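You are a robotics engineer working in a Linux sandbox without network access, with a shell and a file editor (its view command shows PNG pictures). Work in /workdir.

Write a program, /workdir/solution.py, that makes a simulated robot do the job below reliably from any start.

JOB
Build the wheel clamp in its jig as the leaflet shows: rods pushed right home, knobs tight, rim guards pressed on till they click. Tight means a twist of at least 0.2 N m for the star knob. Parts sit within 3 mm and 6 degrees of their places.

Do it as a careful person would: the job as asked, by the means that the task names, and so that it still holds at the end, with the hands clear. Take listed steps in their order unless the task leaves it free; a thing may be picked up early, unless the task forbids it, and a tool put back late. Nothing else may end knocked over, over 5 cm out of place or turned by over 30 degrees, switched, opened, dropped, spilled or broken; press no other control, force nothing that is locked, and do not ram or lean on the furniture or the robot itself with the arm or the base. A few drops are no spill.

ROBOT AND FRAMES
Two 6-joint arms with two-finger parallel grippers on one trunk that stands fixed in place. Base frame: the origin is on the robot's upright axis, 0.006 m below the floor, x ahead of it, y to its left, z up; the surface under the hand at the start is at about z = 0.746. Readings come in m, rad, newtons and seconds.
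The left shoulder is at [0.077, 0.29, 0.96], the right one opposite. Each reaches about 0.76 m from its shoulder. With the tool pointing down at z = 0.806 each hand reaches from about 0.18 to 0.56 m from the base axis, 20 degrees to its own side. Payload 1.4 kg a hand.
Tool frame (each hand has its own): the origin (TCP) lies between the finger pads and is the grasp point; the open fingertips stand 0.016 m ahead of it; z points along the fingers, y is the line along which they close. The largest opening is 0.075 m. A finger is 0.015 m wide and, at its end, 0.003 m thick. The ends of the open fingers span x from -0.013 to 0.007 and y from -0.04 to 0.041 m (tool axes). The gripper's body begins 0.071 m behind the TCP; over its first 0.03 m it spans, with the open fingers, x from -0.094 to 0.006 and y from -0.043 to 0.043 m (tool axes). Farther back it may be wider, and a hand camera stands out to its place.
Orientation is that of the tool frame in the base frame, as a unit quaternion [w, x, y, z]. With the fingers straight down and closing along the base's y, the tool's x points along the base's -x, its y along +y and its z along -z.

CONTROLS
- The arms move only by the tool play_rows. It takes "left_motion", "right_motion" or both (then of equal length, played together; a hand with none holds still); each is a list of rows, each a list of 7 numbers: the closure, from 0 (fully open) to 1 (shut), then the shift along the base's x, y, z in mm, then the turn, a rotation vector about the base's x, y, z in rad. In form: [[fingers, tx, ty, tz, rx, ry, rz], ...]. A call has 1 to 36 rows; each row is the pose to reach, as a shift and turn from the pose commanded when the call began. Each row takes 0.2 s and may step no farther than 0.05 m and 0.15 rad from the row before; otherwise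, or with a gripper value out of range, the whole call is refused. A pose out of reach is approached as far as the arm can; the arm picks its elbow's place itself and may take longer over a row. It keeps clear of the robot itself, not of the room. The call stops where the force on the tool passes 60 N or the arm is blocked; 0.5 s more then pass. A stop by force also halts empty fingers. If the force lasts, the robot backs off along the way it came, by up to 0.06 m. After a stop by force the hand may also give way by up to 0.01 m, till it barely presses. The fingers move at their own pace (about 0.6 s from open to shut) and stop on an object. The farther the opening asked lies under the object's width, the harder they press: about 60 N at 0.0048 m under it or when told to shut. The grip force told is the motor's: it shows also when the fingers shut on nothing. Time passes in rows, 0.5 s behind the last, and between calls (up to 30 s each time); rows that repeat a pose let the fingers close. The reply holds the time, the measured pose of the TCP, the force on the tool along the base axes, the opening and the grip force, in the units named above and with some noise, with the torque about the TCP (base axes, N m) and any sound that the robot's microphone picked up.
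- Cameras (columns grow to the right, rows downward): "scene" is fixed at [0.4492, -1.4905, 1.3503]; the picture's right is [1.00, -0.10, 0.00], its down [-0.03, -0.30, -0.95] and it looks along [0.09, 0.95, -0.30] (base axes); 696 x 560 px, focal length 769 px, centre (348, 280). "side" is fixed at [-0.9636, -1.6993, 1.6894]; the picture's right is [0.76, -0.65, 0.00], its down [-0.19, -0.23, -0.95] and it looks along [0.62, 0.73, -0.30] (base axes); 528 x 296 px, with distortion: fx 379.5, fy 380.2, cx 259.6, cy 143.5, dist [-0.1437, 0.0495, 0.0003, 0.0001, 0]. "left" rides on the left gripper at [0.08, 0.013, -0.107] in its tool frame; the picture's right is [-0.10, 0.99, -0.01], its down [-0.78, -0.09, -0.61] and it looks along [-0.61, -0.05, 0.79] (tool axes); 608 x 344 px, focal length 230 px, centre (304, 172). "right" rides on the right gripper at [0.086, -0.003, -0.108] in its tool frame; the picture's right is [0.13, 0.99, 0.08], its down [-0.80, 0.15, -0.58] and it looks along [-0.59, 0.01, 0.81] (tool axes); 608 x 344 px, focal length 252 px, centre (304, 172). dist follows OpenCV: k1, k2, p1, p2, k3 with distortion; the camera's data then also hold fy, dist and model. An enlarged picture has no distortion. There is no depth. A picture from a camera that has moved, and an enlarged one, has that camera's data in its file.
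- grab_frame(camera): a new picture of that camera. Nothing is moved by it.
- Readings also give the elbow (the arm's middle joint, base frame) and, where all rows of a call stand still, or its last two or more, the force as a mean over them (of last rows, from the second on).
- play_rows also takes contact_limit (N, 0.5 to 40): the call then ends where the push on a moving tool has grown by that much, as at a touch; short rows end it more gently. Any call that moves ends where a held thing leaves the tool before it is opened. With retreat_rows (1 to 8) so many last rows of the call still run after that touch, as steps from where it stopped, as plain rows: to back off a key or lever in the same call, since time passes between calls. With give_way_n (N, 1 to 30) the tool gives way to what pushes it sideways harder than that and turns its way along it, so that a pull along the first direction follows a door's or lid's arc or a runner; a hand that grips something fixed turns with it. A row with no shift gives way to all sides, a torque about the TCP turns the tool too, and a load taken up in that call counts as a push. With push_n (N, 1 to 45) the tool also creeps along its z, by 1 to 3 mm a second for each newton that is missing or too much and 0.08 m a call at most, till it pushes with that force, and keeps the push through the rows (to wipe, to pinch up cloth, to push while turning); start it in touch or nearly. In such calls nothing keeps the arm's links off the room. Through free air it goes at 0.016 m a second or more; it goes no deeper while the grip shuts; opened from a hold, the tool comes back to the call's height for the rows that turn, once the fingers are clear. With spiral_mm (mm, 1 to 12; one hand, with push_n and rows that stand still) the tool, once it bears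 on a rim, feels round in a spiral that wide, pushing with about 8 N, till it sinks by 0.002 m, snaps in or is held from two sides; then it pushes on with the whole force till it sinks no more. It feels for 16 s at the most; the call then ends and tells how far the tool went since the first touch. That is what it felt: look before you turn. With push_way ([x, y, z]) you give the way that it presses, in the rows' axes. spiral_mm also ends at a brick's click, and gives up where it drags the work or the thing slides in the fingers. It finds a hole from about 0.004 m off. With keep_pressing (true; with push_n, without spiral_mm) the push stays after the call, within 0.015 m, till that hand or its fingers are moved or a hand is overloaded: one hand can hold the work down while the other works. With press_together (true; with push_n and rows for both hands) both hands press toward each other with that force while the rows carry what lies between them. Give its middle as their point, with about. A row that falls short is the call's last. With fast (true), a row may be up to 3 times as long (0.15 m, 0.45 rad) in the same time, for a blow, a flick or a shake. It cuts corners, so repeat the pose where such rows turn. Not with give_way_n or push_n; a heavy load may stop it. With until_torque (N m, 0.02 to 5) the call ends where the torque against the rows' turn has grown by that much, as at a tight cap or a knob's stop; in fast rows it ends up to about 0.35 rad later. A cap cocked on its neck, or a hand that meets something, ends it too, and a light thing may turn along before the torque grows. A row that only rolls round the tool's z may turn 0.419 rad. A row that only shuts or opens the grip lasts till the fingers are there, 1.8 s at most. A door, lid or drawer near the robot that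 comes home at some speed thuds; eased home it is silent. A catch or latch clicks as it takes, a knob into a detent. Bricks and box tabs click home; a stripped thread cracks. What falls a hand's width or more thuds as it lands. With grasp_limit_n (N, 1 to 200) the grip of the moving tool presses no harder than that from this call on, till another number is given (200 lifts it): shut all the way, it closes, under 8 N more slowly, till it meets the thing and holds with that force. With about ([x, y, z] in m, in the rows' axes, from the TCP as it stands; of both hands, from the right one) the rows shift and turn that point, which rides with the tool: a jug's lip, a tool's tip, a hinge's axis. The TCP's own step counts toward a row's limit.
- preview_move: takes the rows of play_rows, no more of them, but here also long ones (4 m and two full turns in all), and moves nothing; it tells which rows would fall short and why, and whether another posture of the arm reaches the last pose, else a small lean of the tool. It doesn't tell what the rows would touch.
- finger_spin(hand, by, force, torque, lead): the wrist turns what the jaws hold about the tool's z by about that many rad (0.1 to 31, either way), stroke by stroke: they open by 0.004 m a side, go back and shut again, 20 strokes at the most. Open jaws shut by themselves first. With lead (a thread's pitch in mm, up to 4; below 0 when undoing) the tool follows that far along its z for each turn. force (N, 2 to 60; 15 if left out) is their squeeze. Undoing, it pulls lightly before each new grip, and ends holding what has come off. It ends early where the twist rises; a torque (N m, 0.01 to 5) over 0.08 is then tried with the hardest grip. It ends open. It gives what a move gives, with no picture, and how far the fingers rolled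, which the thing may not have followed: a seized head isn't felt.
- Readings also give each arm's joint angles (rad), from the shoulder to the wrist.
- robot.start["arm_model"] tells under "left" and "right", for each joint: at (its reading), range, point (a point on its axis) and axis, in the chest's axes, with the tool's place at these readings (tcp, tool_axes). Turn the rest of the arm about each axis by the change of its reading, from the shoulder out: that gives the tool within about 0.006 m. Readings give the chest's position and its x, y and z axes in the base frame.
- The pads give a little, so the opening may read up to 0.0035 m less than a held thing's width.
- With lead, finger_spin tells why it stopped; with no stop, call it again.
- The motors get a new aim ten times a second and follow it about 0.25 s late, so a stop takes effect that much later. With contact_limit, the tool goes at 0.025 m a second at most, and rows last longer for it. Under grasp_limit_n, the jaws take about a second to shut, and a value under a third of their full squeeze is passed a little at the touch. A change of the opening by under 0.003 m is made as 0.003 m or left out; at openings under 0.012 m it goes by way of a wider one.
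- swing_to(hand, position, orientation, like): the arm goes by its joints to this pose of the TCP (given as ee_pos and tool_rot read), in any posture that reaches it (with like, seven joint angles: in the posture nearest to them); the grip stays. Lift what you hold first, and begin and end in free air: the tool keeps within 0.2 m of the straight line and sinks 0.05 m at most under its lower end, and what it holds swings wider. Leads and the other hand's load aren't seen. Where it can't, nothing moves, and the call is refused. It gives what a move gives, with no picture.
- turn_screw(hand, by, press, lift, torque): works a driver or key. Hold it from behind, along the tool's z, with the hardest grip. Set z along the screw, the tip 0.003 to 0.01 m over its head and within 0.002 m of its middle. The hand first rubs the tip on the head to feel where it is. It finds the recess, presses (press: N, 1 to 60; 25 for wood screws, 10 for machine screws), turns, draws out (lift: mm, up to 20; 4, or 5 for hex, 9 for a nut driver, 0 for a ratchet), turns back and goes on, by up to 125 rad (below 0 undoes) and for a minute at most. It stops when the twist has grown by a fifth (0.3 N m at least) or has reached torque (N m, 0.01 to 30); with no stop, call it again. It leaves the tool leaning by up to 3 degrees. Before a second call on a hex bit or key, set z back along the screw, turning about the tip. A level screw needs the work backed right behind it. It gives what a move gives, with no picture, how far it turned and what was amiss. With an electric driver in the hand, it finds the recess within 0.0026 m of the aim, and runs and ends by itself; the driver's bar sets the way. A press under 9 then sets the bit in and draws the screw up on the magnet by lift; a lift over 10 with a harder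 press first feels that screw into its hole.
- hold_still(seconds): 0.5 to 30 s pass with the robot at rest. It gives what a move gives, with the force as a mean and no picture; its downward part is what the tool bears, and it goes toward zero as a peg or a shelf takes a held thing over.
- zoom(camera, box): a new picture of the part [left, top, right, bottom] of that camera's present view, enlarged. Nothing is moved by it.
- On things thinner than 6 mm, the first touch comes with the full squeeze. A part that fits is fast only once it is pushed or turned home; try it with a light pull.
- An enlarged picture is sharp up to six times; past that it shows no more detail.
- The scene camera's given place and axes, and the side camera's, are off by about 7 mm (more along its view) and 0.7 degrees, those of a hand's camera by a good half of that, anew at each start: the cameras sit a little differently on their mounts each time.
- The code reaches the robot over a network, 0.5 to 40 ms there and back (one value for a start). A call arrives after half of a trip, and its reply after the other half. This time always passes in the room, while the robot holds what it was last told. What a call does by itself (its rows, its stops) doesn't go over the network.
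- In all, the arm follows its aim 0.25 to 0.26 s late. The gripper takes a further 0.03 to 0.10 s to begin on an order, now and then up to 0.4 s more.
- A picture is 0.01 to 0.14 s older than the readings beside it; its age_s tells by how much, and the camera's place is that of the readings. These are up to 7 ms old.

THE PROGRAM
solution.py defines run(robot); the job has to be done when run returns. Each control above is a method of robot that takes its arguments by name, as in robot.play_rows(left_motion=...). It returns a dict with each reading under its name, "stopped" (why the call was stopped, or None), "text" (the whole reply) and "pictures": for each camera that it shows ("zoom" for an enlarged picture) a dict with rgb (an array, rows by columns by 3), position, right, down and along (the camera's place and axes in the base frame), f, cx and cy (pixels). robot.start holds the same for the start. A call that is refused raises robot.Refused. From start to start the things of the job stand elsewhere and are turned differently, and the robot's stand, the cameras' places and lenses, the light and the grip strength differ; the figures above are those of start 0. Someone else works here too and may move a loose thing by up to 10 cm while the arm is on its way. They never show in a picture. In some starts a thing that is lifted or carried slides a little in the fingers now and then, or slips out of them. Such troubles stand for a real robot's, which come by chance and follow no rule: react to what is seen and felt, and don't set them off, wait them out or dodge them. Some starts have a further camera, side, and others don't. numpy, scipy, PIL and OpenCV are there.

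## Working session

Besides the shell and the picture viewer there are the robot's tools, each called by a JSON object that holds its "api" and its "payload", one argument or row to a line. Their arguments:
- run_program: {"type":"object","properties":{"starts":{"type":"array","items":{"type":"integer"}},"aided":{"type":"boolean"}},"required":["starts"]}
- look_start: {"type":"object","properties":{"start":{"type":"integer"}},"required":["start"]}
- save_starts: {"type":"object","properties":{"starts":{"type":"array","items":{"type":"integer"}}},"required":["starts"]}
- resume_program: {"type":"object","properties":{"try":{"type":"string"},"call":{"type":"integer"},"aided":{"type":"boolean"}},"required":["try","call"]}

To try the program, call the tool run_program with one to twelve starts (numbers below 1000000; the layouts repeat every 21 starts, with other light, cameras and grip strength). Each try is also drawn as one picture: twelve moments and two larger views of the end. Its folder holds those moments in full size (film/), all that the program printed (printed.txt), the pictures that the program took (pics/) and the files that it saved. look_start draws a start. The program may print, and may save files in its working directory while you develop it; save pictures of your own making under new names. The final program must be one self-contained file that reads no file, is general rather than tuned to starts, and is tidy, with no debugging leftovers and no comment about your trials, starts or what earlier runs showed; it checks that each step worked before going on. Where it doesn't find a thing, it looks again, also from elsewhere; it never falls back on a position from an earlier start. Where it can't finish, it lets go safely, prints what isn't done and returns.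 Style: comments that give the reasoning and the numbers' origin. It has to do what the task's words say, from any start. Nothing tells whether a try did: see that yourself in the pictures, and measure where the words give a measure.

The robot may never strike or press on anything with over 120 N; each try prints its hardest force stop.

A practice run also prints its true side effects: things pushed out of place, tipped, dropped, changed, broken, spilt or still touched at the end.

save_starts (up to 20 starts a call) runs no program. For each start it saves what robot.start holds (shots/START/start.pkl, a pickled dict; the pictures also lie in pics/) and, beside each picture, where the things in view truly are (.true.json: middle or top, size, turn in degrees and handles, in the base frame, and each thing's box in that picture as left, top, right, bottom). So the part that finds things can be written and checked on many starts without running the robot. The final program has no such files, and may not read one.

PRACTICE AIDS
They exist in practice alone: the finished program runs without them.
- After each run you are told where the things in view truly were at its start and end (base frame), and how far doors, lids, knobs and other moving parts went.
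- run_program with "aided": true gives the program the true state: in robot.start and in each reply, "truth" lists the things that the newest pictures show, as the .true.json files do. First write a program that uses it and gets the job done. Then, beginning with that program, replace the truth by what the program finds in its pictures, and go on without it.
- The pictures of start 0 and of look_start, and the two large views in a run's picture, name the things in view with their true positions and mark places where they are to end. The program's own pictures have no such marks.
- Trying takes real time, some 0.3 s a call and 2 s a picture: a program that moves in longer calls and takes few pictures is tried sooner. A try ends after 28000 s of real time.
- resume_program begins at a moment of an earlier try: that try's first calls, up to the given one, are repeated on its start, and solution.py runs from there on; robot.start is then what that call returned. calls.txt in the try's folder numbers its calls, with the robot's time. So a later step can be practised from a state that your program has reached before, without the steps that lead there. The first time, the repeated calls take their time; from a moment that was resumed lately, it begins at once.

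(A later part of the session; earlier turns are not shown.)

View /workdir/v/a.png

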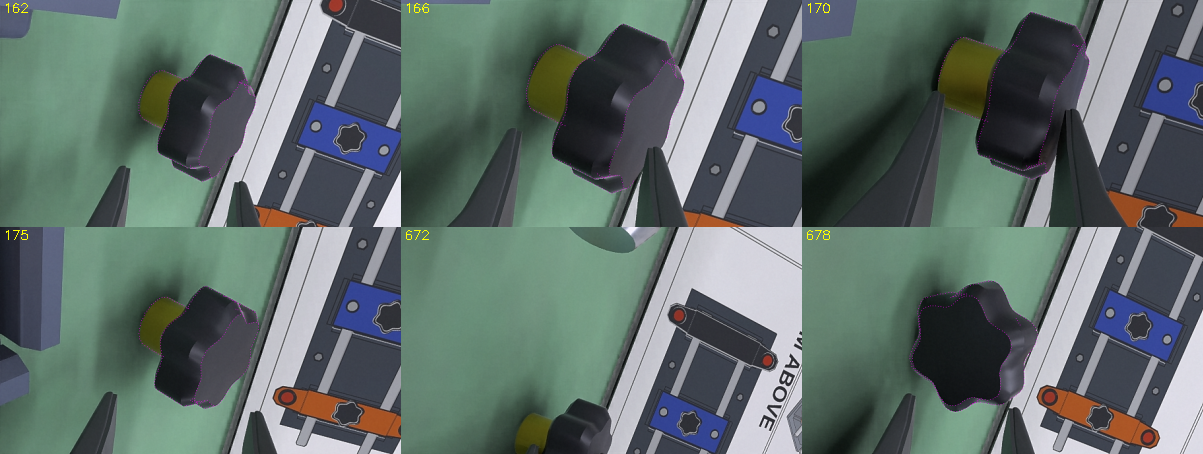

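```bash
cd /workdir && ls && wc -l src/* && cat src/25_kinds.py
```

```text
exp
pics
runs
shots
solution.py
src
start0
tools
v
   224 src/10_geom.py
   168 src/20_shapes.py
   196 src/25_kinds.py
   307 src/30_fit.py
   304 src/40_arm.py
   151 src/50_bench.py
   182 src/60_calibrate.py
   207 src/65_search.py
    97 src/68_locate.py
   144 src/70_survey.py
   331 src/80_plan.py
   267 src/85_handle.py
   306 src/90_build.py
    96 src/95_run.py
  2980 total


PAD = np.array([1.0, 0, 10])  # where the fingers hold a part, in the tool frame


def facing(towards, tilt):
    """Tool poses whose fingers close level and lean by `tilt` from straight down to a heading."""
    return spin(2, towards) @ spin(1, math.pi - np.asarray(tilt))


def grips(frame, reach, tilts):
    """Tool poses that take a part from above at the origin of `frame`, closing along its y, with
    the lowest corner of the fingers `reach` mm below that point."""
    corners = np.array([[7, 0, 16], [-3.5, 0, 16]])
    poses = []
    for G in facing(0, np.array(tilts) * DEG):
        down = -G[2, :3]
        pad = PAD + down * (((corners - PAD) @ down).max() - reach)
        poses.append(frame @ G @ at(*-pad))
    return poses


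class Grips:
    """Ways to hold a thing, from groups of (cost, width between the fingers, tool poses in its frame)."""

    def __init__(self, groups, scale=1.0):
        self.poses = np.array([G for _, _, poses in groups for G in poses]).reshape(-1, 4, 4)
        self.poses[:, :3, 3] *= scale
        self.costs = np.array([cost for cost, _, poses in groups for _ in poses])
        self.widths = np.array([width * scale for _, width, poses in groups for _ in poses])


class Kind:
    """What all things of one name share.
    twins: the turns that leave such a thing looking the same.
    rests: the poses in which it can lie on the plane z = 0, first the one in which it is built in.
    grips: ways to hold it squarely. rough: makeshift ones, to fetch it from a far or tight spot.
    drags: holds that only serve to slide it along the table."""

    def __init__(self, name, shape, scale, twins=np.eye(4)[None], rests=(np.eye(4),), grips=(), rough=(), drags=()):
        self.name, self.shape, self.twins = name, shape.finish(scale), twins
        self.round = len(twins) >= 36
        self.middle = self.shape.bounds.mean(0)
        self.rests = np.array(rests)
        self.part = bool(grips)
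        self.grips, self.rough, self.drags = (Grips(groups, scale) for groups in (grips, rough, drags))
        if self.part:
            self.rests[:, 2, 3] = -(self.rests[:, 2, :3] @ self.shape.corners.T).min(1)

    def balls(self, T=np.eye(4)):
        """Points all through the box round the thing, as balls without a radius."""
        grid = itertools.product(*(np.linspace(a, b, 2 + int((b - a) / 14)) for a, b in self.shape.bounds.T))
        return np.pad(apply(T, list(grid)), ((0, 0), (0, 1)))

    def period(self, rest):
        """Just short of the turn about the upright after which it looks the same, lying so."""
        return next(turn - 1e-6 for turn in np.array([10, 60, 180, 360]) * DEG
                    if np.abs(self.twins - inv(rest) @ spin(2, turn) @ rest).max((1, 2)).min() < 1e-6)


def turns(count):
    return spin(2, np.arange(count) * 2 * math.pi / count)


def round_grips(rest, z, reach, tilts, headings=(0, 180), back=0):
    """Grips on a round part that lies as `rest`, at z along its axis or `back` mm short of it."""
    return [G for turn in headings
            for G in grips(at(z=z) @ inv(rest) @ spin(2, turn * DEG) @ at(-back), reach, tilts)]


TILTS = range(-30, 56, 5)  # past -30 degrees the gripper's body would meet the table, past 55 the camera
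UPRIGHT, LYING, UPSIDE_DOWN = spin(1, np.array([0, -90, 180]) * DEG)


def bracket_kind(name, scale):
    width, ways = 2 * HALF_WIDTH[name], turns(2 if name == 'end bracket' else 1)
    square = [(0, width, grips(way @ at(z=21), 11, TILTS[2:])) for way in ways]
    square += [(1, width, grips(way @ at(-20, 0, 23), 9, TILTS[-4:])) for way in ways]
    # Fingers that shut askew turn the bracket till it lies square between them.
    rough = [(abs(skew) / 4 + abs(x) / 8, width + abs(skew) / 4,
              grips(way @ at(x, 0, 22) @ spin(2, skew * DEG), 10, (20, 40, 48, 55)))
             for way in ways for x in (20, 0, -20, -34) for skew in range(-30, 31, 10)]
    by_stud = [] if name == 'end bracket' else [(0, 6.2, round_grips(UPRIGHT, 38, 6, (40, 50, 58), range(0, 360, 20)))]
    return Kind(name, bracket_shape(name), scale, turns(3 - len(ways)), [UPRIGHT], square, rough, by_stud)


def rod_kind(scale):
    width, twins = 2 * ROD_RADIUS, np.vstack([turns(36), spin(0, math.pi) @ turns(36)])
    square = [(0, width, round_grips(LYING, 25, 4.6, TILTS[4:15:2]))]
    rough = [(z / 15 + 4.6 - reach, width, round_grips(LYING @ spin(2, lean * DEG), z, reach, TILTS[2::2]))
             for z in (0, 25, 50) for reach, lean in ((4.6, 0), (2.5, 0), (2.5, 5))]
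    # Beside a plate, only the rod's upper third stands free.
    drags = [(z / 100 + 5 - reach, width, round_grips(LYING, z, reach, TILTS[2::2]))
             for z in range(0, 151, 15) for reach in (4.6, 1, -2)]
    return Kind('guide rod', rod_shape(), scale, twins, [LYING], square, rough, drags)


def knob_kind(scale):
    # Fallen over, it lies on two lobes and its hub, on two lobes alone, or on its head.
    fallen = spin(1, -np.array([63, 90, 180]) * DEG) @ spin(2, 30 * DEG)
    headings = (0, -15, 15, 30)
    square = [(abs(turn) / 60, 37, round_grips(UPRIGHT, 21, 7, TILTS[::2], [turn])
               + round_grips(UPRIGHT, 22, 5, (50, 53, 56), [turn], 4)) for turn in headings]
    square += [(4, 37, round_grips(rest, 20.5, 7, TILTS[1::2])) for rest in fallen[1:]]
    # With the hand on its side the camera is off the table, so it can lean and reach 50 mm farther,
    # and take the nearest lobe from above and below.
    drags = [(abs(turn) / 30 + (66 - tilt) / 2, 19, [spin(2, turn * DEG) @ at(-14, 0, 20.5) @ facing(0, tilt * DEG)
                                                    @ spin(2, roll * DEG) @ at(-1, 0, -8) for roll in (-90, 90)])
             for turn in headings for tilt in (58, 60, 62, 64)]
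    return Kind('star knob', knob_shape(), scale, turns(6), [UPRIGHT, *fallen], square, drags=drags)


def claw_kind(scale):
    fallen = spin(1, -94.5 * DEG)  # on its collar and its shoulder
    square = [(0, 15.6, round_grips(UPRIGHT, 36, 10, TILTS, [0]) + round_grips(UPRIGHT, 45, 7, (55, 58, 61, 64), [0])),
              (4, 15.6, round_grips(fallen, 36, 6.5, TILTS[1::2]))]
    rough = [(abs(skew) / 8, 15.6 + abs(skew) / 4, round_grips(fallen, 36, 5, TILTS[2::4], (skew, skew + 180)))
             for skew in range(-30, 31, 15)]
    return Kind('clamp claw', claw_shape(), scale, turns(36), [UPRIGHT, fallen], square, rough)


def guard_kind(scale):
    width, middle = 2 * GUARD_RADIUS, GUARD_LENGTH / 2
    square = [(0, width, round_grips(UPRIGHT, 9, 7, TILTS, [0])), (0, width, round_grips(LYING, 8, 6, TILTS)),
              (1, width, round_grips(UPSIDE_DOWN, 7, 7, TILTS, [0])),
              (1, GUARD_LENGTH, round_grips(LYING, middle, 6.5, TILTS, (-90, 90)))]
    # Beside the holder's rib, which is as tall as a guard, only its top or its near side is free.
    rough = [(back + cost, width, round_grips(rest, z, 4, TILTS[::2], [0], back)) for back in (0, 3)
             for rest, z, cost in ((UPRIGHT, 16, 0), (UPRIGHT, 20, 6), (UPSIDE_DOWN, 4, 0), (UPSIDE_DOWN, 1, 4))]
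    rough += [(back + 2, width * abs(math.cos(skew * DEG)) + 18 * abs(math.sin(skew * DEG)),
               round_grips(LYING, middle, 4 - back // 3, TILTS[::2], (skew, skew + 180), back))
              for skew in range(0, 180, 15) for back in (0, 3, 6)]
    return Kind('rim guard', guard_shape(), scale, turns(36), [UPRIGHT, LYING, UPSIDE_DOWN], square, rough)


STAND_Z, STAND_HALF = 830, np.array([160, 430, 20])  # the slab that the arms stand on: its middle and half size


def make_kinds(scale):
    stand = Shape()
    stand.block(*STAND_HALF[:2], STAND_Z - STAND_HALF[2], STAND_Z + STAND_HALF[2])
    kinds = [Kind('jig', jig_shape(), scale), Kind('holder', holder_shape(), scale),
             Kind('rack', rack_shape(), scale, turns(2)), Kind('stand', stand, 1.0),
             Kind('leaflet', leaflet_shape(), 1.0, rests=[spin(1, 29 * DEG)]),
             *(bracket_kind(name, scale) for name in POCKET_Y),
             rod_kind(scale), knob_kind(scale), claw_kind(scale), guard_kind(scale)]
    return {kind.name: kind for kind in kinds}


class Thing:
    def __init__(self, kind, T, seat=None):
        self.kind, self.T = kind, T
        self.name, self.shape = kind.name, kind.shape
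        self.seat = seat  # where it belongs, once it has been built in
        self.origin = None  # where it was last taken from
        self.lost = False
        self.waiting = False  # for another part to be laid aside

    @property
    def loose(self):
        return self.kind.part and self.seat is None

    @property
    def movable(self):
        return self.loose and not self.waiting

    @property
    def middle(self):
        return apply(self.T, self.kind.middle)

    @property
    def corners(self):
        return apply(self.T, self.shape.corners)

    @property
    def box(self):
        half = np.abs(self.T[:3, :3]) @ np.ptp(self.shape.bounds, axis=0) / 2
        return self.middle - half, self.middle + half

    @property
    def marks(self):
        """A few points spread over the thing."""
        return self.corners[np.linspace(0, len(self.shape.corners) - 1, 12).astype(int)]

    def distance(self, points, far):
        """How far points are from the thing, exact up to `far` mm."""
        def outside(p, boxes):
            low, high = boxes.transpose(1, 2, 0)[..., None]
            beyond = np.maximum(low - p[:, None], p[:, None] - high)
            return (np.sqrt((np.maximum(beyond, 0) ** 2).sum(0)) + np.minimum(beyond.max(0), 0)).min(0)

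        local = self.T[:3, :3].T @ (points - self.T[:3, 3]).T
        out = outside(local, self.shape.bounds[None])
        near = np.flatnonzero(out < far)
        out[near] = outside(local[:, near].copy(), self.shape.boxes)
        return out
```

```bash
cd /workdir && cat src/80_plan.py
```

```text
# ---------------------------------------------------------------------------------------------
# Planning. A part can go from one place to another if one arm can hold it in the same grip at
# both. Where no grip serves, it is set down on the way, to be taken anew or by the other hand.
# ---------------------------------------------------------------------------------------------

HOVER = 40.0  # mm over a grip, from where the hand goes straight down
SPARE = (14.0, 7.0)  # how much wider than a part the fingers open: as a rule, and in a tight spot
ROD_HELD = 135.0  # mm of a rod that are pushed in before it is let go: it then lies in two brackets
IN_THE_WAY = 12.0  # the cost of having to move another part first; one move costs about 3
TOO_TIGHT = 1000.0
SMALL_PARTS = ('star knob', 'clamp claw', 'rim guard')  # those that come after the rods
# How far a part may lean when it is let go and still fall onto the intended face: about half
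# the angle at which it would tip over.
LEANS = {'rim guard': (0, -10, 10, -20, 20), 'star knob': (0, -8, 8)}


def upwards(T):
    """The way up from a spot; close to the robot's stand it leans away from that."""
    return EZ + np.clip((STAND_HALF[0] + 45 - T[0, 3]) / HOVER, 0, 0.6) * EX


def way_out(tool):
    """The way in which open fingers come off a part: up, unless one of them lies under it."""
    return -tool[:3, 2] if abs(tool[2, 1]) > 0.7 else upwards(tool)


class Place:
    """A pose for a part, with the shifts from it that the part passes on its way there."""
    fussy = 1  # how much an upright hand and an easy reach are worth
    twins = None  # the turns in which the part may lie there, if not just those that look alike

    def __init__(self, T, way=None, leans=(0,)):
        self.T, self.way, self.leans = T, way or (HOVER * upwards(T), 0 * EZ), leans


class Seat(Place):
    """A part's place in the clamp. It goes `depth` mm into or onto the part in the seat `host`."""
    fussy = 3

    def __init__(self, label, name, T, host, depth, way=None):
        super().__init__(T, way or ((depth + 15) * EZ, 0 * EZ))
        self.label, self.name, self.host, self.depth = label, name, host, depth
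        self.thing, self.firm, self.done = None, False, False  # firm: pushed or turned to its stop

    def take(self, thing):
        self.thing, thing.seat = thing, self


def make_seats(bench):
    """The leaflet's steps, in its order. Far holes come first: the hand leans over the near ones."""
    def on(host, x=0.0, y=0.0, z=0.0):
        return (host.T if host else bench.jig.T) @ at(*np.array([x, y, z]) * bench.scale)

    scale, along = bench.scale, bench.jig.T[:3, 1]
    end, carriage, slider = seats = [
        Seat(name, name, on(None, y=y, z=POCKET_FLOOR), None, (POCKET_TOP - POCKET_FLOOR) * scale)
        for name, y in POCKET_Y.items()]
    sides = (('far', 1), ('near', -1))
    depth = (POCKET_Y[end.name] - POCKET_Y[slider.name] + 2 * HALF_WIDTH[end.name]) * scale
    for word, side in sides:
        T = on(end, side * BORE_X, HALF_WIDTH[end.name] - ROD_HALF, BORE_Z) @ spin(0, 90 * DEG)
        seats.append(Seat(f'{word} guide rod', 'guide rod', T, slider, depth,
                          (-(depth + 15) * along, (ROD_HELD - depth) * along)))
    for host in (carriage, slider):
        seats.append(Seat(f'star knob of the {host.name}', 'star knob', on(host, z=BRACKET_TOP), host,
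                          (STUD_TOP - BRACKET_TOP) * scale))
        seats[-1].twins = turns(36)
    claws = [Seat(f'{word} claw of the {host.name}', 'clamp claw',
                  on(host, x=side * EAR_HOLE_X, z=BRACKET_TOP - CLAW_PIN), host, CLAW_PIN * scale)
             for word, side in sides for host in (end, slider)]
    return seats + claws + [Seat(f'rim guard on the {claw.label}', 'rim guard', on(claw, z=CLAW_SHOULDER),
                                 claw, (CLAW_LENGTH - CLAW_SHOULDER) * scale) for claw in claws]


def short_of(values, wanted, least):
    """A cost that rises from 0 at `wanted` to 1 at `least`. A little below that will do for a
    part that is in the hand already, but not for a plan."""
    share = np.maximum((wanted - values) / (wanted - least), 0)
    return share * np.select([share > 1.3, share > 1], [np.inf, TOO_TIGHT], 1)


def reach_costs(arm, tools, place):
    """How awkward these tool poses are for an arm, all along its way to a place."""
    tilt = np.arccos(np.clip(-tools[..., 2, 2], -1, 1))
    costs = np.where(tilt < 72 * DEG, 0, np.inf)
    for shift in place.way:
        k = costs < np.inf
        costs[k] = np.maximum(costs[k], short_of(arm.joints(shifted(tools[k], shift), 1)[1], 0.3, 0.04))
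    return (2 + place.fussy) * costs + place.fussy * ((tilt / (50 * DEG)) ** 2 + (tilt / (56 * DEG)) ** 6)


def room_costs(bench, arm, thing, tools, gap):
    """How tight it is for the hand at these poses round a thing. Fingertips may come right down
    on what is fixed, and within 2.5 mm of its sides. The rest of the hand should keep well clear
    of it, and nothing may touch a loose part."""
    balls, others = hand_balls(gap, arm.mount), bench.but(thing)
    fingers = balls[:, 2] > -55
    fixed, loose = ([other for other in others if other.movable == flag] for flag in (False, True))
    body = np.minimum(bench.clearance(tools, balls[~fingers], fixed), bench.motor_clearance(arm, tools))
    return (short_of(bench.clearance(shifted(tools, 2.5 * EZ), balls[fingers], fixed), 6, 2.5) + 2 * short_of(body, 14, 1)
            + np.minimum(2 * short_of(bench.clearance(tools, balls, loose, False), 15, 4), IN_THE_WAY))


def sight_costs(bench, arm, thing, tools):
    """A cost for those poses in which something stands between the camera and the fingertips."""
    line = np.pad(np.linspace(arm.mount[:3, 3], PAD, 16)[2:-2], ((0, 0), (0, 1)))
    return 8 * (bench.clearance(tools, line, [other for other in bench.but(thing) if not other.loose], False) < 2)


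def mishap_costs(bench, tools):
    """A cost for those poses that are like one in which a step went wrong, so that it is tried otherwise."""
    costs = np.zeros(tools.shape[:-2])
    for T in bench.mishaps:
        near = np.linalg.norm((tools - T)[..., :3, 3] / (30, 30, 2 * HOVER), axis=-1) < 1
        costs += 3 * (near & (np.abs(tools - T)[..., :3, :3].max((-1, -2)) < 12 * DEG))
    return costs


def best_tools(bench, arm, thing, place, grips):
    """For each grip, the best tool pose at a place, its cost, and how wide to open there."""
    tools, leaning = poses_at(thing.kind, place, grips.poses)
    bound = reach_costs(arm, tools, place) + mishap_costs(bench, tools) + leaning[:, None] + grips.costs / 2
    costs, gaps = np.full(bound.shape, np.inf), np.zeros(bound.shape)
    rank = bound.argsort(0).argsort(0)
    # Room is slow to work out, so poses are tried in order of promise till none can do better.
    for first, last in ((0, 1), (1, 4), (4, 12), (12, 40)):
        for (extra, spare), width in itertools.product(enumerate(SPARE), set(grips.widths)):
            k = (rank >= first) & (rank < last) & (bound + extra + 0.7 < costs.min(0)) & (grips.widths == width)
            if k.any():
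                there = shifted(tools[k], place.way[-1])
                new = bound[k] + extra + room_costs(bench, arm, thing, there, width + spare)
                new += sight_costs(bench, arm, thing, there)
                gaps[k] = np.where(new < costs[k], width + spare, gaps[k])
                costs[k] = np.minimum(new, costs[k])
    best = costs.argmin(0), np.arange(len(grips.poses))
    return tools[best], costs[best], gaps[best]


def poses_at(kind, place, grips):
    """Tool poses for each grip (second axis) and each way that a part may lie or lean at a place."""
    twins = kind.twins if place.twins is None else place.twins
    lying = (place.T @ twins)[:, None] + np.zeros_like(grips)
    middle, floor = apply(place.T, kind.middle), apply(place.T, kind.shape.corners)[:, 2].min()
    poses = []
    for lean in place.leans:
        T = lying.copy()
        if lean:
            axes = (lying @ grips)[..., :3, 1].reshape(-1, 3)
            R = Rotation.from_rotvec(axes * lean * DEG).as_matrix().reshape(*T.shape[:2], 3, 3)
            T[..., :3, :] = R @ shifted(T, -middle)[..., :3, :]
            lowest = (T[..., 2, :3] @ kind.shape.corners[::3].T).min(-1) + T[..., 2, 3]
            T[..., :3, 3] += middle * [1, 1, 0] + (floor - lowest)[..., None] * EZ
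        poses.append(T @ grips)
    return np.vstack(poses), np.repeat(np.abs(place.leans) / 15, len(twins))


class Grasps:
    """For each arm and each grip, the best tool pose at a place, its cost and its opening."""

    def __init__(self, bench, thing, place, grips=None):
        self.place, self.grips = place, grips or thing.kind.grips
        self.tools, self.costs, self.gaps = map(np.array, zip(*(
            best_tools(bench, arm, thing, place, self.grips) for arm in bench.arms)))


class Move:
    """One carry of a thing, as the first of those that cost `cost` in all. With no end given, it
    is laid wherever that is easiest once it is in the hand."""

    def __init__(self, bench, thing, start, end=None, cost=None):
        costs = start.costs + (end.costs if end else 0)
        a, g = np.unravel_index(costs.argmin(), costs.shape)
        self.thing, self.arm, self.place = thing, bench.arms[a], end and end.place
        self.cost, self.gap = costs.min() if cost is None else cost, start.gaps[a, g]
        self.pick, self.put = start.tools[a, g], end and end.tools[a, g]
        self.drags = start.grips is thing.kind.drags

    def room(self, bench, other):
        """How far another thing stays from the hand and from what it carries."""
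        def leaving(tool):
            tools = np.array([shifted(tool, share * HOVER * way_out(tool)) for share in (0, 0.5, 1)])
            return bench.clearance(tools, hand, [other], False).min()

        hand = hand_balls(self.gap, self.arm.mount)
        if self.place is None:
            return leaving(self.pick)
        path = np.array([shifted(self.put, shift) for shift in np.linspace(*self.place.way, 20)])
        return min(leaving(self.pick), bench.clearance(path, self.laden, [other], False).min(), leaving(path[-1]))

    @property
    def laden(self):
        return np.vstack([hand_balls(self.gap, self.arm.mount), self.thing.kind.balls(inv(self.pick) @ self.thing.T)])

    def blocker(self, bench):
        return next((other for other in bench.but(self.thing) if other.movable and self.room(bench, other) < 3.9), None)


def free_places(bench, thing, rests, waiting=None):
    """Places on the mat, well clear of everything, of the way that the rods have to go, and of
    the move that is `waiting` for this thing to make room. Those near both arms come first."""
    grid = np.stack(np.meshgrid(range(100, 900, 10), range(-800, 801, 10), [bench.table + 3], indexing='ij'), -1)
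    spots, kind = grid.reshape(-1, 3), thing.kind
    room = np.min([bench.on_mat(spots) - 10] + [other.distance(spots, 150) for other in bench.but(thing)], 0)
    if thing.name in SMALL_PARTS and any(seat.name == 'guide rod' and not seat.done for seat in bench.seats):
        across, along, _ = apply(inv(bench.jig.T), spots).T
        room = np.minimum(room, np.maximum(np.abs(across) - 75, along))
    far = np.sort([np.linalg.norm((spots - arm.base[:3, 3])[:, :2], axis=1) for arm in bench.arms], 0)
    places = []
    for rest in rests:
        rest = at(*-apply(rest, kind.middle)[:2]) @ rest
        for lying in spin(2, heading(bench.jig.T[:3, 0]) + np.arange(0, kind.period(rest), 45 * DEG)) @ rest:
            steps = np.unique(np.round(kind.balls(lying)[:, :2] / 10).astype(int) @ [grid.shape[1], 1])
            least = room.take(np.arange(len(spots))[:, None] + steps, mode='clip').min(1)
            merits = np.where((least > 12) & (far[0] < 620), np.minimum(least, 45) - far[1] / 15, -np.inf)
            for _ in range(12):
                if merits.max() > -np.inf:
                    spot = spots[merits.argmax()]
                    merits[np.linalg.norm(spots - spot, axis=1) < 80] = -np.inf
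                    T = shifted(lying, spot - 3 * EZ)
                    if (bench.clearance(T[None], kind.balls(), bench.but(thing), False)[0] > 8
                            and (not waiting or waiting.room(bench, Thing(kind, T)) > 15)):
                        places.append(Place(T, leans=LEANS.get(thing.name, (0,))))
    return places


def carry_costs(starts, ends):
    """The cost of one carry from each of the starts to each of the ends."""
    first, last = (np.array([grasps.costs.ravel() for grasps in some]) for some in (starts, ends))
    here, there = (np.array([grasps.place.T[:3, 3] for grasps in some]) for some in (starts, ends))
    return 3 + (first[:, None] + last).min(2) + np.linalg.norm(here[:, None] - there, axis=2) / 500


def square_moves(bench, things, seat, waiting):
    """First moves in a square grip: straight to the seat, or if that is hard by way of other places."""
    starts = {thing: Grasps(bench, thing, Place(thing.T)) for thing in things}
    goals = {thing: Grasps(bench, thing, seat) for thing in things} if seat else {}
    moves = [Move(bench, thing, starts[thing], goal, carry_costs([starts[thing]], [goal])[0, 0])
             for thing, goal in goals.items()]
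    thing, kind = min(things, key=lambda thing: starts[thing].costs.min()), things[0].kind
    for rests, enough in ((kind.rests[:1], 9), (kind.rests, 25)):
        if min((move.cost for move in moves), default=np.inf) < enough or starts[thing].costs.min() >= TOO_TIGHT:
            break
        places = free_places(bench, thing, rests, waiting)
        if not places:
            continue
        puts = [Grasps(bench, thing, place) for place in places]
        if seat is None:
            onward = 2 * np.array([cost_when_due(bench, thing, place.T) for place in places])
        else:
            picks = [Grasps(bench, thing, Place(place.T)) for place in places] if kind.name in LEANS else puts
            onward, between = carry_costs(picks, [goals[thing]])[:, 0], carry_costs(picks, puts)
            for _ in range(3):
                onward = np.minimum(onward, (between + onward).min(1))
        totals = carry_costs([starts[thing]], puts)[0] + onward
        moves.append(Move(bench, thing, starts[thing], puts[totals.argmin()], totals.min()))
    return moves


def pinned(bench, thing):
    """Whether a thing lies under another, such as a bracket's ear, and cannot go straight up."""
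    lifted = np.array([shifted(thing.T, height * EZ) for height in range(30, 100, 10)])
    return bench.clearance(lifted, thing.kind.balls(), [other for other in bench.things if other.seat], False).min() < 3


def way_from_under(bench, thing):
    """The shortest free shift, just off the ground, after which a thing can go up; or None."""
    for way in np.vstack([circle(length, 5, 12) for length in (20, 35, 50)]):
        path = np.array([shifted(thing.T, share * way) for share in (0.4, 0.7, 1)])
        if (bench.clearance(path, thing.kind.balls(), bench.but(thing), False).min() > 1
                and not any(pinned(bench, Thing(thing.kind, T)) for T in path[1:])):
            return way
    return None


def when_due(bench, thing):
    """The bench as it will be when a part's turn comes, with the clamp built that far."""
    turn = max(k for k, seat in enumerate(bench.seats) if seat.name == thing.name)
    later = copy.copy(bench)
    later.things = ([other for other in bench.things if not other.kind.part]
                    + [Thing(bench.kinds[seat.name], seat.T, seat) for seat in bench.seats[:turn]])
    return later


def cost_when_due(bench, thing, T):
    """How hard a part would be to take from this pose when its turn comes."""
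    later = when_due(bench, thing)
    return TOO_TIGHT if pinned(later, Thing(thing.kind, T)) else Grasps(later, thing, Place(T)).costs.min()


def aim_drag(bench, move):
    """Choose the way in which a thing is slid, or a rod rolled, to where it is easier to take.
    False if no grip serves there either."""
    def taking(T):
        return min(Grasps(bench, thing, Place(T), grips).costs.min() + extra
                   for grips, extra in ((thing.kind.grips, 0), (thing.kind.rough, 10)) if len(grips.poses))

    def dislike(way):
        path = np.array([shifted(move.pick, share * way) for share in np.linspace(0, 1, 9)])
        free = bench.clearance(path, move.laden, [other for other in bench.things if not other.loose], False)
        slid = Thing(thing.kind, shifted(thing.T, way))
        off_mat = min(bench.on_mat(thing.corners).min(), 15) - bench.on_mat(slid.corners).min()
        return (min(taking(slid.T), 50) + 30 * pinned(bench, slid) - free.mean()
                + 100 * max(min(free[0], 3) - free.min(), off_mat, 0) - 100 * min(move.arm.joints(path[-1])[1], 0.6))

    thing = move.thing
    ways = unit(np.cross(thing.T[:3, 2], [EZ, -EZ])) if thing.name == 'guide rod' else circle(1, 0, 16)
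    way = min((length * way for length in (40, 25, 15) for way in ways), key=dislike)
    move.place, move.put = Place(shifted(thing.T, way), (-way, 0 * EZ)), shifted(move.pick, way)
    return taking(move.place.T) < TOO_TIGHT


def plan(bench, things, seat=None, waiting=None):
    """The first move of the easiest way to get one of the things to the seat, or just aside."""
    for thing in things:
        thing.T = grounded(bench, thing.kind, thing.T, thing.middle + EZ)
    kind = things[0].kind
    free = [thing for thing in things if not pinned(bench, thing) or way_from_under(bench, thing) is not None]
    free = free or ([] if len(kind.drags.poses) else things)
    moves = square_moves(bench, free, seat, waiting) if free else []
    for some, grips in ((free, kind.rough), (things, kind.drags)):
        if len(grips.poses) and not any(move.cost < TOO_TIGHT for move in moves):
            moves += [Move(bench, thing, Grasps(bench, thing, Place(thing.T), grips)) for thing in some]
    if not any(move.cost < np.inf for move in moves):
        raise Lost(things[0], 'lies where no grip serves')
    best = min(moves, key=lambda move: move.cost)
    if best.drags and not aim_drag(bench, best):
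        # Then a grip that is only a little too tight is the better try.
        return min(moves, key=lambda move: move.cost + 5 * TOO_TIGHT * move.drags)
    return best
```

```bash
cd /workdir && cat src/85_handle.py
```

```text
# ---------------------------------------------------------------------------------------------
# Handling. Every grip and every approach is measured again by the hand's camera from close by,
# because only things seen in one picture are known against each other to tenths of a mm.
# ---------------------------------------------------------------------------------------------

def check_grip(arm):
    """The thinnest thing that is ever held is a stud of 6 mm."""
    if arm.gap < 2.5:
        thing, arm.load = arm.load, None
        raise Lost(thing, 'is not between the fingers')


def fit_hold(bench, arm, view, askew=False):
    """Measure how the load sits in the fingers. It can only slide and turn between the pads,
    unless it was taken askew. It seldom does, so a fit that has it so must be clearly the better one."""
    def fit_near(guess):
        starts = [found for trial in trials for found in slide(shape, turned(guess, trial * DEG, pad), view, 10, 2, others)]
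        starts = [(guess, 0), (guess, 2)] + [(T, 2) for _, T in sorted(starts, key=rating)[-3:]]
        return max((refine(shape, T, [view], prior, others, level, guess, far_bias=2.5) for T, level in starts),
                   key=lambda fit: fit.score - 0.02 * min(np.abs(apply(fit.T - guess, shape.corners)).max(), 4))

    check_grip(arm)
    if arm.load.name == 'guide rod':
        return
    shape, tool = arm.load.shape, arm.tool
    believed, pad = tool @ arm.hold, apply(tool, PAD)
    others = bench.hulls(arm.load, pad)
    shift, turn = ((4, 4, 4), (20, 10, 20)) if askew else ((3, 0.3, 3), (0.7, 6, 0.7))
    prior = spread(shift, np.array(turn) * DEG, tool[:3, :3], pad - believed[:3, 3])
    trials = [a * tool[:3, 1] for a in range(-24, 25, 4)] + [a * EZ for a in range(-32, 33, 4) if askew]
    fit = fit_near(believed)
    if fit.score < 1.2 * FOUND:
        sunk = max((fit_near(shifted(believed, -drop * EZ)) for drop in (6, 12, 18)), key=lambda fit: fit.score)
        fit = sunk if sunk.score > fit.score + 0.1 else fit
    view.log['fits'].append((arm.load.name, fit.T))  #D
    P('  hold %.2f' % fit.score, fit.count, tw(lever(PAD - arm.hold[:3, 3]) @ twist_to(arm.hold, inv(tool) @ fit.T)), 'gap %.1f' % arm.gap)  #D
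    if fit.score > FOUND:
        arm.hold = inv(tool) @ fit.T
    arm.load.T = tool @ arm.hold


def grasp(bench, move):
    """Close the fingers on a thing as planned. False if it lies otherwise than the plan assumed."""
    arm, thing = move.arm, move.thing
    grip, thing.origin = inv(thing.T) @ move.pick, Place(thing.T)
    bench.park(bench.other(arm))
    arm.opening = move.gap
    hover = shifted(move.pick, HOVER * way_out(move.pick))
    bench.travel(arm, hover)
    view = arm.look(thing.corners, 17)
    found = locate(bench, thing, [view], 14)
    if found and thing.name == 'guide rod':
        # From above neither its ends nor its height show, and taken off centre it would droop.
        found = inspect_rod(bench, thing, [arm], [view])
    if not found:
        raise Lost(thing, 'is gone from its place')
    change = twist_to(move.pick, thing.T @ grip)
    if norm(change[:2]) > 7 or abs(change[2]) > 6 or norm(change[3:]) > 6 * DEG:
        return False
    if thing.name == 'guide rod':
        bench.travel(arm, hover)
    for height in (14, 0):
        arm.settle(shifted(thing.T @ grip, height * way_out(move.pick)))
        locate(bench, thing, [arm.look(thing.corners, 8)], 4)
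    arm.settle(thing.T @ grip)
    if move.drags:
        return True
    arm.set_gap(0)
    arm.load, arm.hold, arm.clicked = thing, inv(grip), False
    check_grip(arm)
    return True


def lower(arm, height, lag=7.0):
    """Go down till the tool is at this height or trails its aim by `lag` mm, which takes about as
    many newtons, but five times that close to the shoulder; friction alone accounts for up to 4 mm
    or 8 N. Returns how far it is left above."""
    while True:
        above, behind = arm.tool[2, 3] - height, arm.reading[2, 3] - arm.aim[2, 3]
        P('    lower above %.1f behind %.1f' % (above, behind), arm.force, (arm.reading - arm.aim)[:2, 3])  #D
        if above < 0.3 or max(behind, arm.force[2] - 8) > lag:
            return above
        arm.shift(-min(max(above, 1.5), lag + 1.5 - behind) * EZ, 4)


def let_go(arm, gap):
    arm.load = None
    arm.set_gap(gap)
    arm.shift(HOVER * way_out(arm.tool), 8)


def present_grip(arm):
    """The pads give, so a part is about 2 mm wider than the opening reads."""
    return Grips([(0, arm.gap + 2, [inv(arm.hold)])])


def way_to_hold(bench, arm, place):
    """The best tool pose that has the load at a place, as it is now held, and the opening there."""
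    tools, costs, gaps = best_tools(bench, arm, arm.load, place, present_grip(arm))
    if costs[0] == np.inf:
        raise Trouble(f'the {arm.load.name} cannot be put down as it is held')
    return tools[0], gaps[0]


def carry(bench, arm, place, shift):
    """Take the load to a place but for `shift`, and see there whether it has slid. Returns the
    tool's pose for the load being at the place, and how wide the fingers may open there."""
    bench.travel(arm, shifted(way_to_hold(bench, arm, place)[0], shift))
    fit_hold(bench, arm, arm.look(arm.load.corners, 12))
    tool, gap = way_to_hold(bench, arm, place)
    if norm(twist_to(arm.tool, tool)[3:]) > 6 * DEG:
        bench.travel(arm, shifted(tool, shift))
    return tool, gap


def easiest_place(bench, arm, waiting=None):
    """Where the load is best laid as it is now held, so that it is easy to take again."""
    thing = arm.load
    costs = [(best_tools(bench, arm, thing, place, present_grip(arm))[1][0] + norm((place.T - thing.T)[:3, 3]) / 200, place)
             for place in free_places(bench, thing, thing.kind.rests, waiting)]
    costs = [(cost + cost_when_due(bench, thing, place.T), place)
             for cost, place in sorted(costs, key=rating)[:12]]
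    return min([(TOO_TIGHT, thing.origin)] + costs, key=rating)[1]


def put_down(bench, arm, place):
    thing = arm.load
    tool, gap = carry(bench, arm, place, 20 * EZ)
    arm.settle(shifted(tool, 7 * EZ), 1.5, 2, 3)
    lower(arm, tool[2, 3] - 3, 4.5)
    thing.T = shifted(place.T, (thing.middle - apply(place.T, thing.kind.middle)) * [1, 1, 0])
    let_go(arm, gap)
    # Whether a rod has stayed shows only from the side, and is seen to when it is taken again.
    if thing.name != 'guide rod' and not locate(bench, thing, [arm.look(thing.corners, 20)], 18, fresh=True):
        raise Lost(thing, 'did not stay where it was put')


def drag(bench, move):
    """Slide a thing that lies between the open fingers."""
    arm, thing, way = move.arm, move.thing, -move.place.way[0]
    P('DRAG', way)  #D
    if thing.name == 'guide rod':
        # The fingers go as low as they can and only cage it: shut, they would ride up on it.
        lower(arm, bench.table + 19, 4)
        arm.push(shifted(arm.tool, 1.5 * EZ), 0 * EZ)
        arm.set_gap(2 * ROD_RADIUS * bench.scale + 1)
    else:
        arm.set_gap(0, 8)
    end = shifted(arm.tool, way)
    arm.shift(way, 6)
    arm.settle(end, 3, 3, square=5 * DEG)
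    P('  dragged', arm.gap, arm.force); arm.look(thing.corners, 20)  #D
    # A knob leans with the fingers that hold it; the upper one, sinking, sets it on its hub again.
    arm.set_gap(move.gap)
    lower(arm, arm.tool[2, 3] - 3, 3)
    thing.T = shifted(thing.T, way)
    let_go(arm, move.gap)
    if not locate(bench, thing, [arm.look(thing.corners, 20)], 18, fresh=True):
        raise Lost(thing, 'did not follow the fingers')


def perform(bench, move, waiting=None):
    """Carry out a move. True if it leaves the part in the hand, ready for its seat."""
    arm = move.arm
    P('move', move.thing.name, move.thing.middle.round(), arm.side, '%.1f' % move.cost, '%.0f' % (angle(move.pick[:3, 2], -EZ) / DEG), *(('%.0f' % (angle(move.put[:3, 2], -EZ) / DEG), 'to', getattr(move.place, 'label', move.place.T[:3, 3].round())) if move.place else ['ROUGH']))  #D
    if not grasp(bench, move):
        return False
    if move.drags:
        return drag(bench, move)
    way = way_from_under(bench, move.thing) if pinned(bench, move.thing) else None
    if way is not None:
        arm.shift(way, 6)
    arm.shift(HOVER * upwards(arm.tool), 8)
    fit_hold(bench, arm, arm.look(move.thing.corners, 12), askew=move.place is None)
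    if not isinstance(move.place, Seat):
        put_down(bench, arm, move.place or easiest_place(bench, arm, waiting))
    return arm.load is not None


def make_room(bench, move):
    """Lay aside a part that stands in the way of a move, or one that is in its way in turn.
    False if there is none."""
    blocker = move.blocker(bench)
    if blocker:
        move.thing.waiting = True
        try:
            aside = plan(bench, [blocker], waiting=move)
            if not make_room(bench, aside):
                perform(bench, aside, move)
        finally:
            move.thing.waiting = False
    return blocker is not None


def bring(bench, seat):
    """Get a part for this seat into a hand, held so that it can be built in."""
    for _ in range(12):
        move = plan(bench, [thing for thing in bench.things if thing.loose and thing.name == seat.name], seat)
        if not make_room(bench, move) and perform(bench, move):
            return move.arm
    raise Trouble(f'no {seat.name} could be brought')


def see_host(bench, seat, view, host=None):
    """How the thing that takes this seat's part appears shifted in a view, as a transform. Where a
    guard covers its claw's tip, or leaves few of its edges in sight, the claw's bracket serves."""
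    host, spot = host or (seat.host.thing if seat.host else bench.jig), seat.T[:3, 3]
    others = bench.hulls(host, host.middle)
    prior = spread(1.5, 0.3 * DEG, pivot=spot - host.T[:3, 3])
    starts = [host.T] + [T for _, T in slide(host.shape, host.T, view, 6, 1, others, 2)]
    fit = max((refine(host.shape, T, [view], prior, others, believed=host.T) for T in starts), key=lambda fit: fit.score)
    if host.name == 'clamp claw' and (seat.thing or fit.count < 60 or fit.score < FOUND):
        return see_host(bench, seat, view, host.seat.host.thing)
    view.log['fits'].append((host.name, fit.T))  #D
    P('  host %.2f' % fit.score, fit.count, tw(lever(spot - host.T[:3, 3]) @ twist_to(host.T, fit.T)), host.name[:5])  #D
    return fit.T @ inv(host.T) if fit.score > FOUND else np.eye(4)


def offer(bench, arm, seat, home, short=0.0):
    """Steer the load by sight to 2.5 mm over the mouth of its seat, and `short` mm from there
    towards the camera. Returns the tool's pose for the load being home."""
    thing = arm.load
    for height in (6, 3, 2.5, 2.5, 2.5, 2.5, 2.5):
        view = arm.look(np.vstack([thing.corners, circle(24) + seat.T[:3, 3]]), 4)
        fit_hold(bench, arm, view)
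        goal = see_host(bench, seat, view) @ home
        back = unit((view.eye - goal[:3, 3]) * [1, 1, 0])
        miss = twist_to(thing.T, shifted(goal, (seat.depth + height) * EZ + short * back))
        P('  miss across %.2f along %.2f' % (np.cross(miss[:3], back)[2], -miss[:3] @ back), tw(miss)[2:])  #D
        sideways = abs(np.cross(miss[:3], back)[2])
        if height < 3 and sideways < 0.45 and norm(miss[:2]) < 1 and abs(miss[2]) < 3 and norm(miss[3:]) < 2 * DEG:
            break
        arm.shift(0.75 * miss, about=thing.T[:3, 3])
    return goal @ inv(arm.hold)


def insert(bench, arm, seat, enough):
    """Start a round part `enough` mm into its seat. Pictures tell left and right to 0.2 mm but
    distance only to 1 mm, so it lands short and slides on, lightly, till it drops in. Returns the
    tool's height for the part being home, and how wide the fingers may open there."""
    tool, gap = carry(bench, arm, seat, seat.way[0])
    home = tool @ arm.hold
    for short in (1, 0, 2, -1, 0.5, 3, -2):
        tool = offer(bench, arm, seat, home, short)
        ready, mouth = arm.aim, shifted(tool @ arm.hold, seat.depth * EZ)[:3, 3]
        onward = unit((mouth - (tool @ arm.mount)[:3, 3]) * [1, 1, 0])
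        for slide_on, sink in ((0, arm.load.T[2, 3] - mouth[2] + 2), (2, 2), (0.5, 2), (0, 2), (0, 2), (0, 2)):
            arm.shift(slide_on * onward - sink * EZ, 1.5)
            off = arm.load.T[:3, 3] - mouth
            P('  @ %.2f %.2f %.2f' % (np.cross(off, onward)[2], off @ onward, off[2]), 'behind %.1f' % (arm.reading - arm.aim)[2, 3], arm.force)  #D
            if norm(off[:2]) > 4 or off[2] < 1.5 - enough:
                break
        # Once it has caught, leaning fingers jam it sideways; a push straight down frees it, or
        # else one that circles a little.
        for aside in [0, 0, *circle(2, 0, 4)] if off[2] < -1.5 else ():
            arm.push(arm.tool, aside - 5.5 * EZ)
            off = arm.load.T[:3, 3] - mouth
            P('  @ %.2f %.2f %.2f' % (np.cross(off, onward)[2], off @ onward, off[2]), 'pushed', arm.force)  #D
            if arm.clicked or off[2] < -enough and norm(off[:2]) < 7:
                return tool[2, 3], gap
            if norm(off[:2]) > 7:
                break
        P('MISSED')  #D
        arm.shift(twist_to(arm.aim, shifted(ready, 8 * EZ)))
    raise Trouble(f'the {seat.label} does not go on')
```

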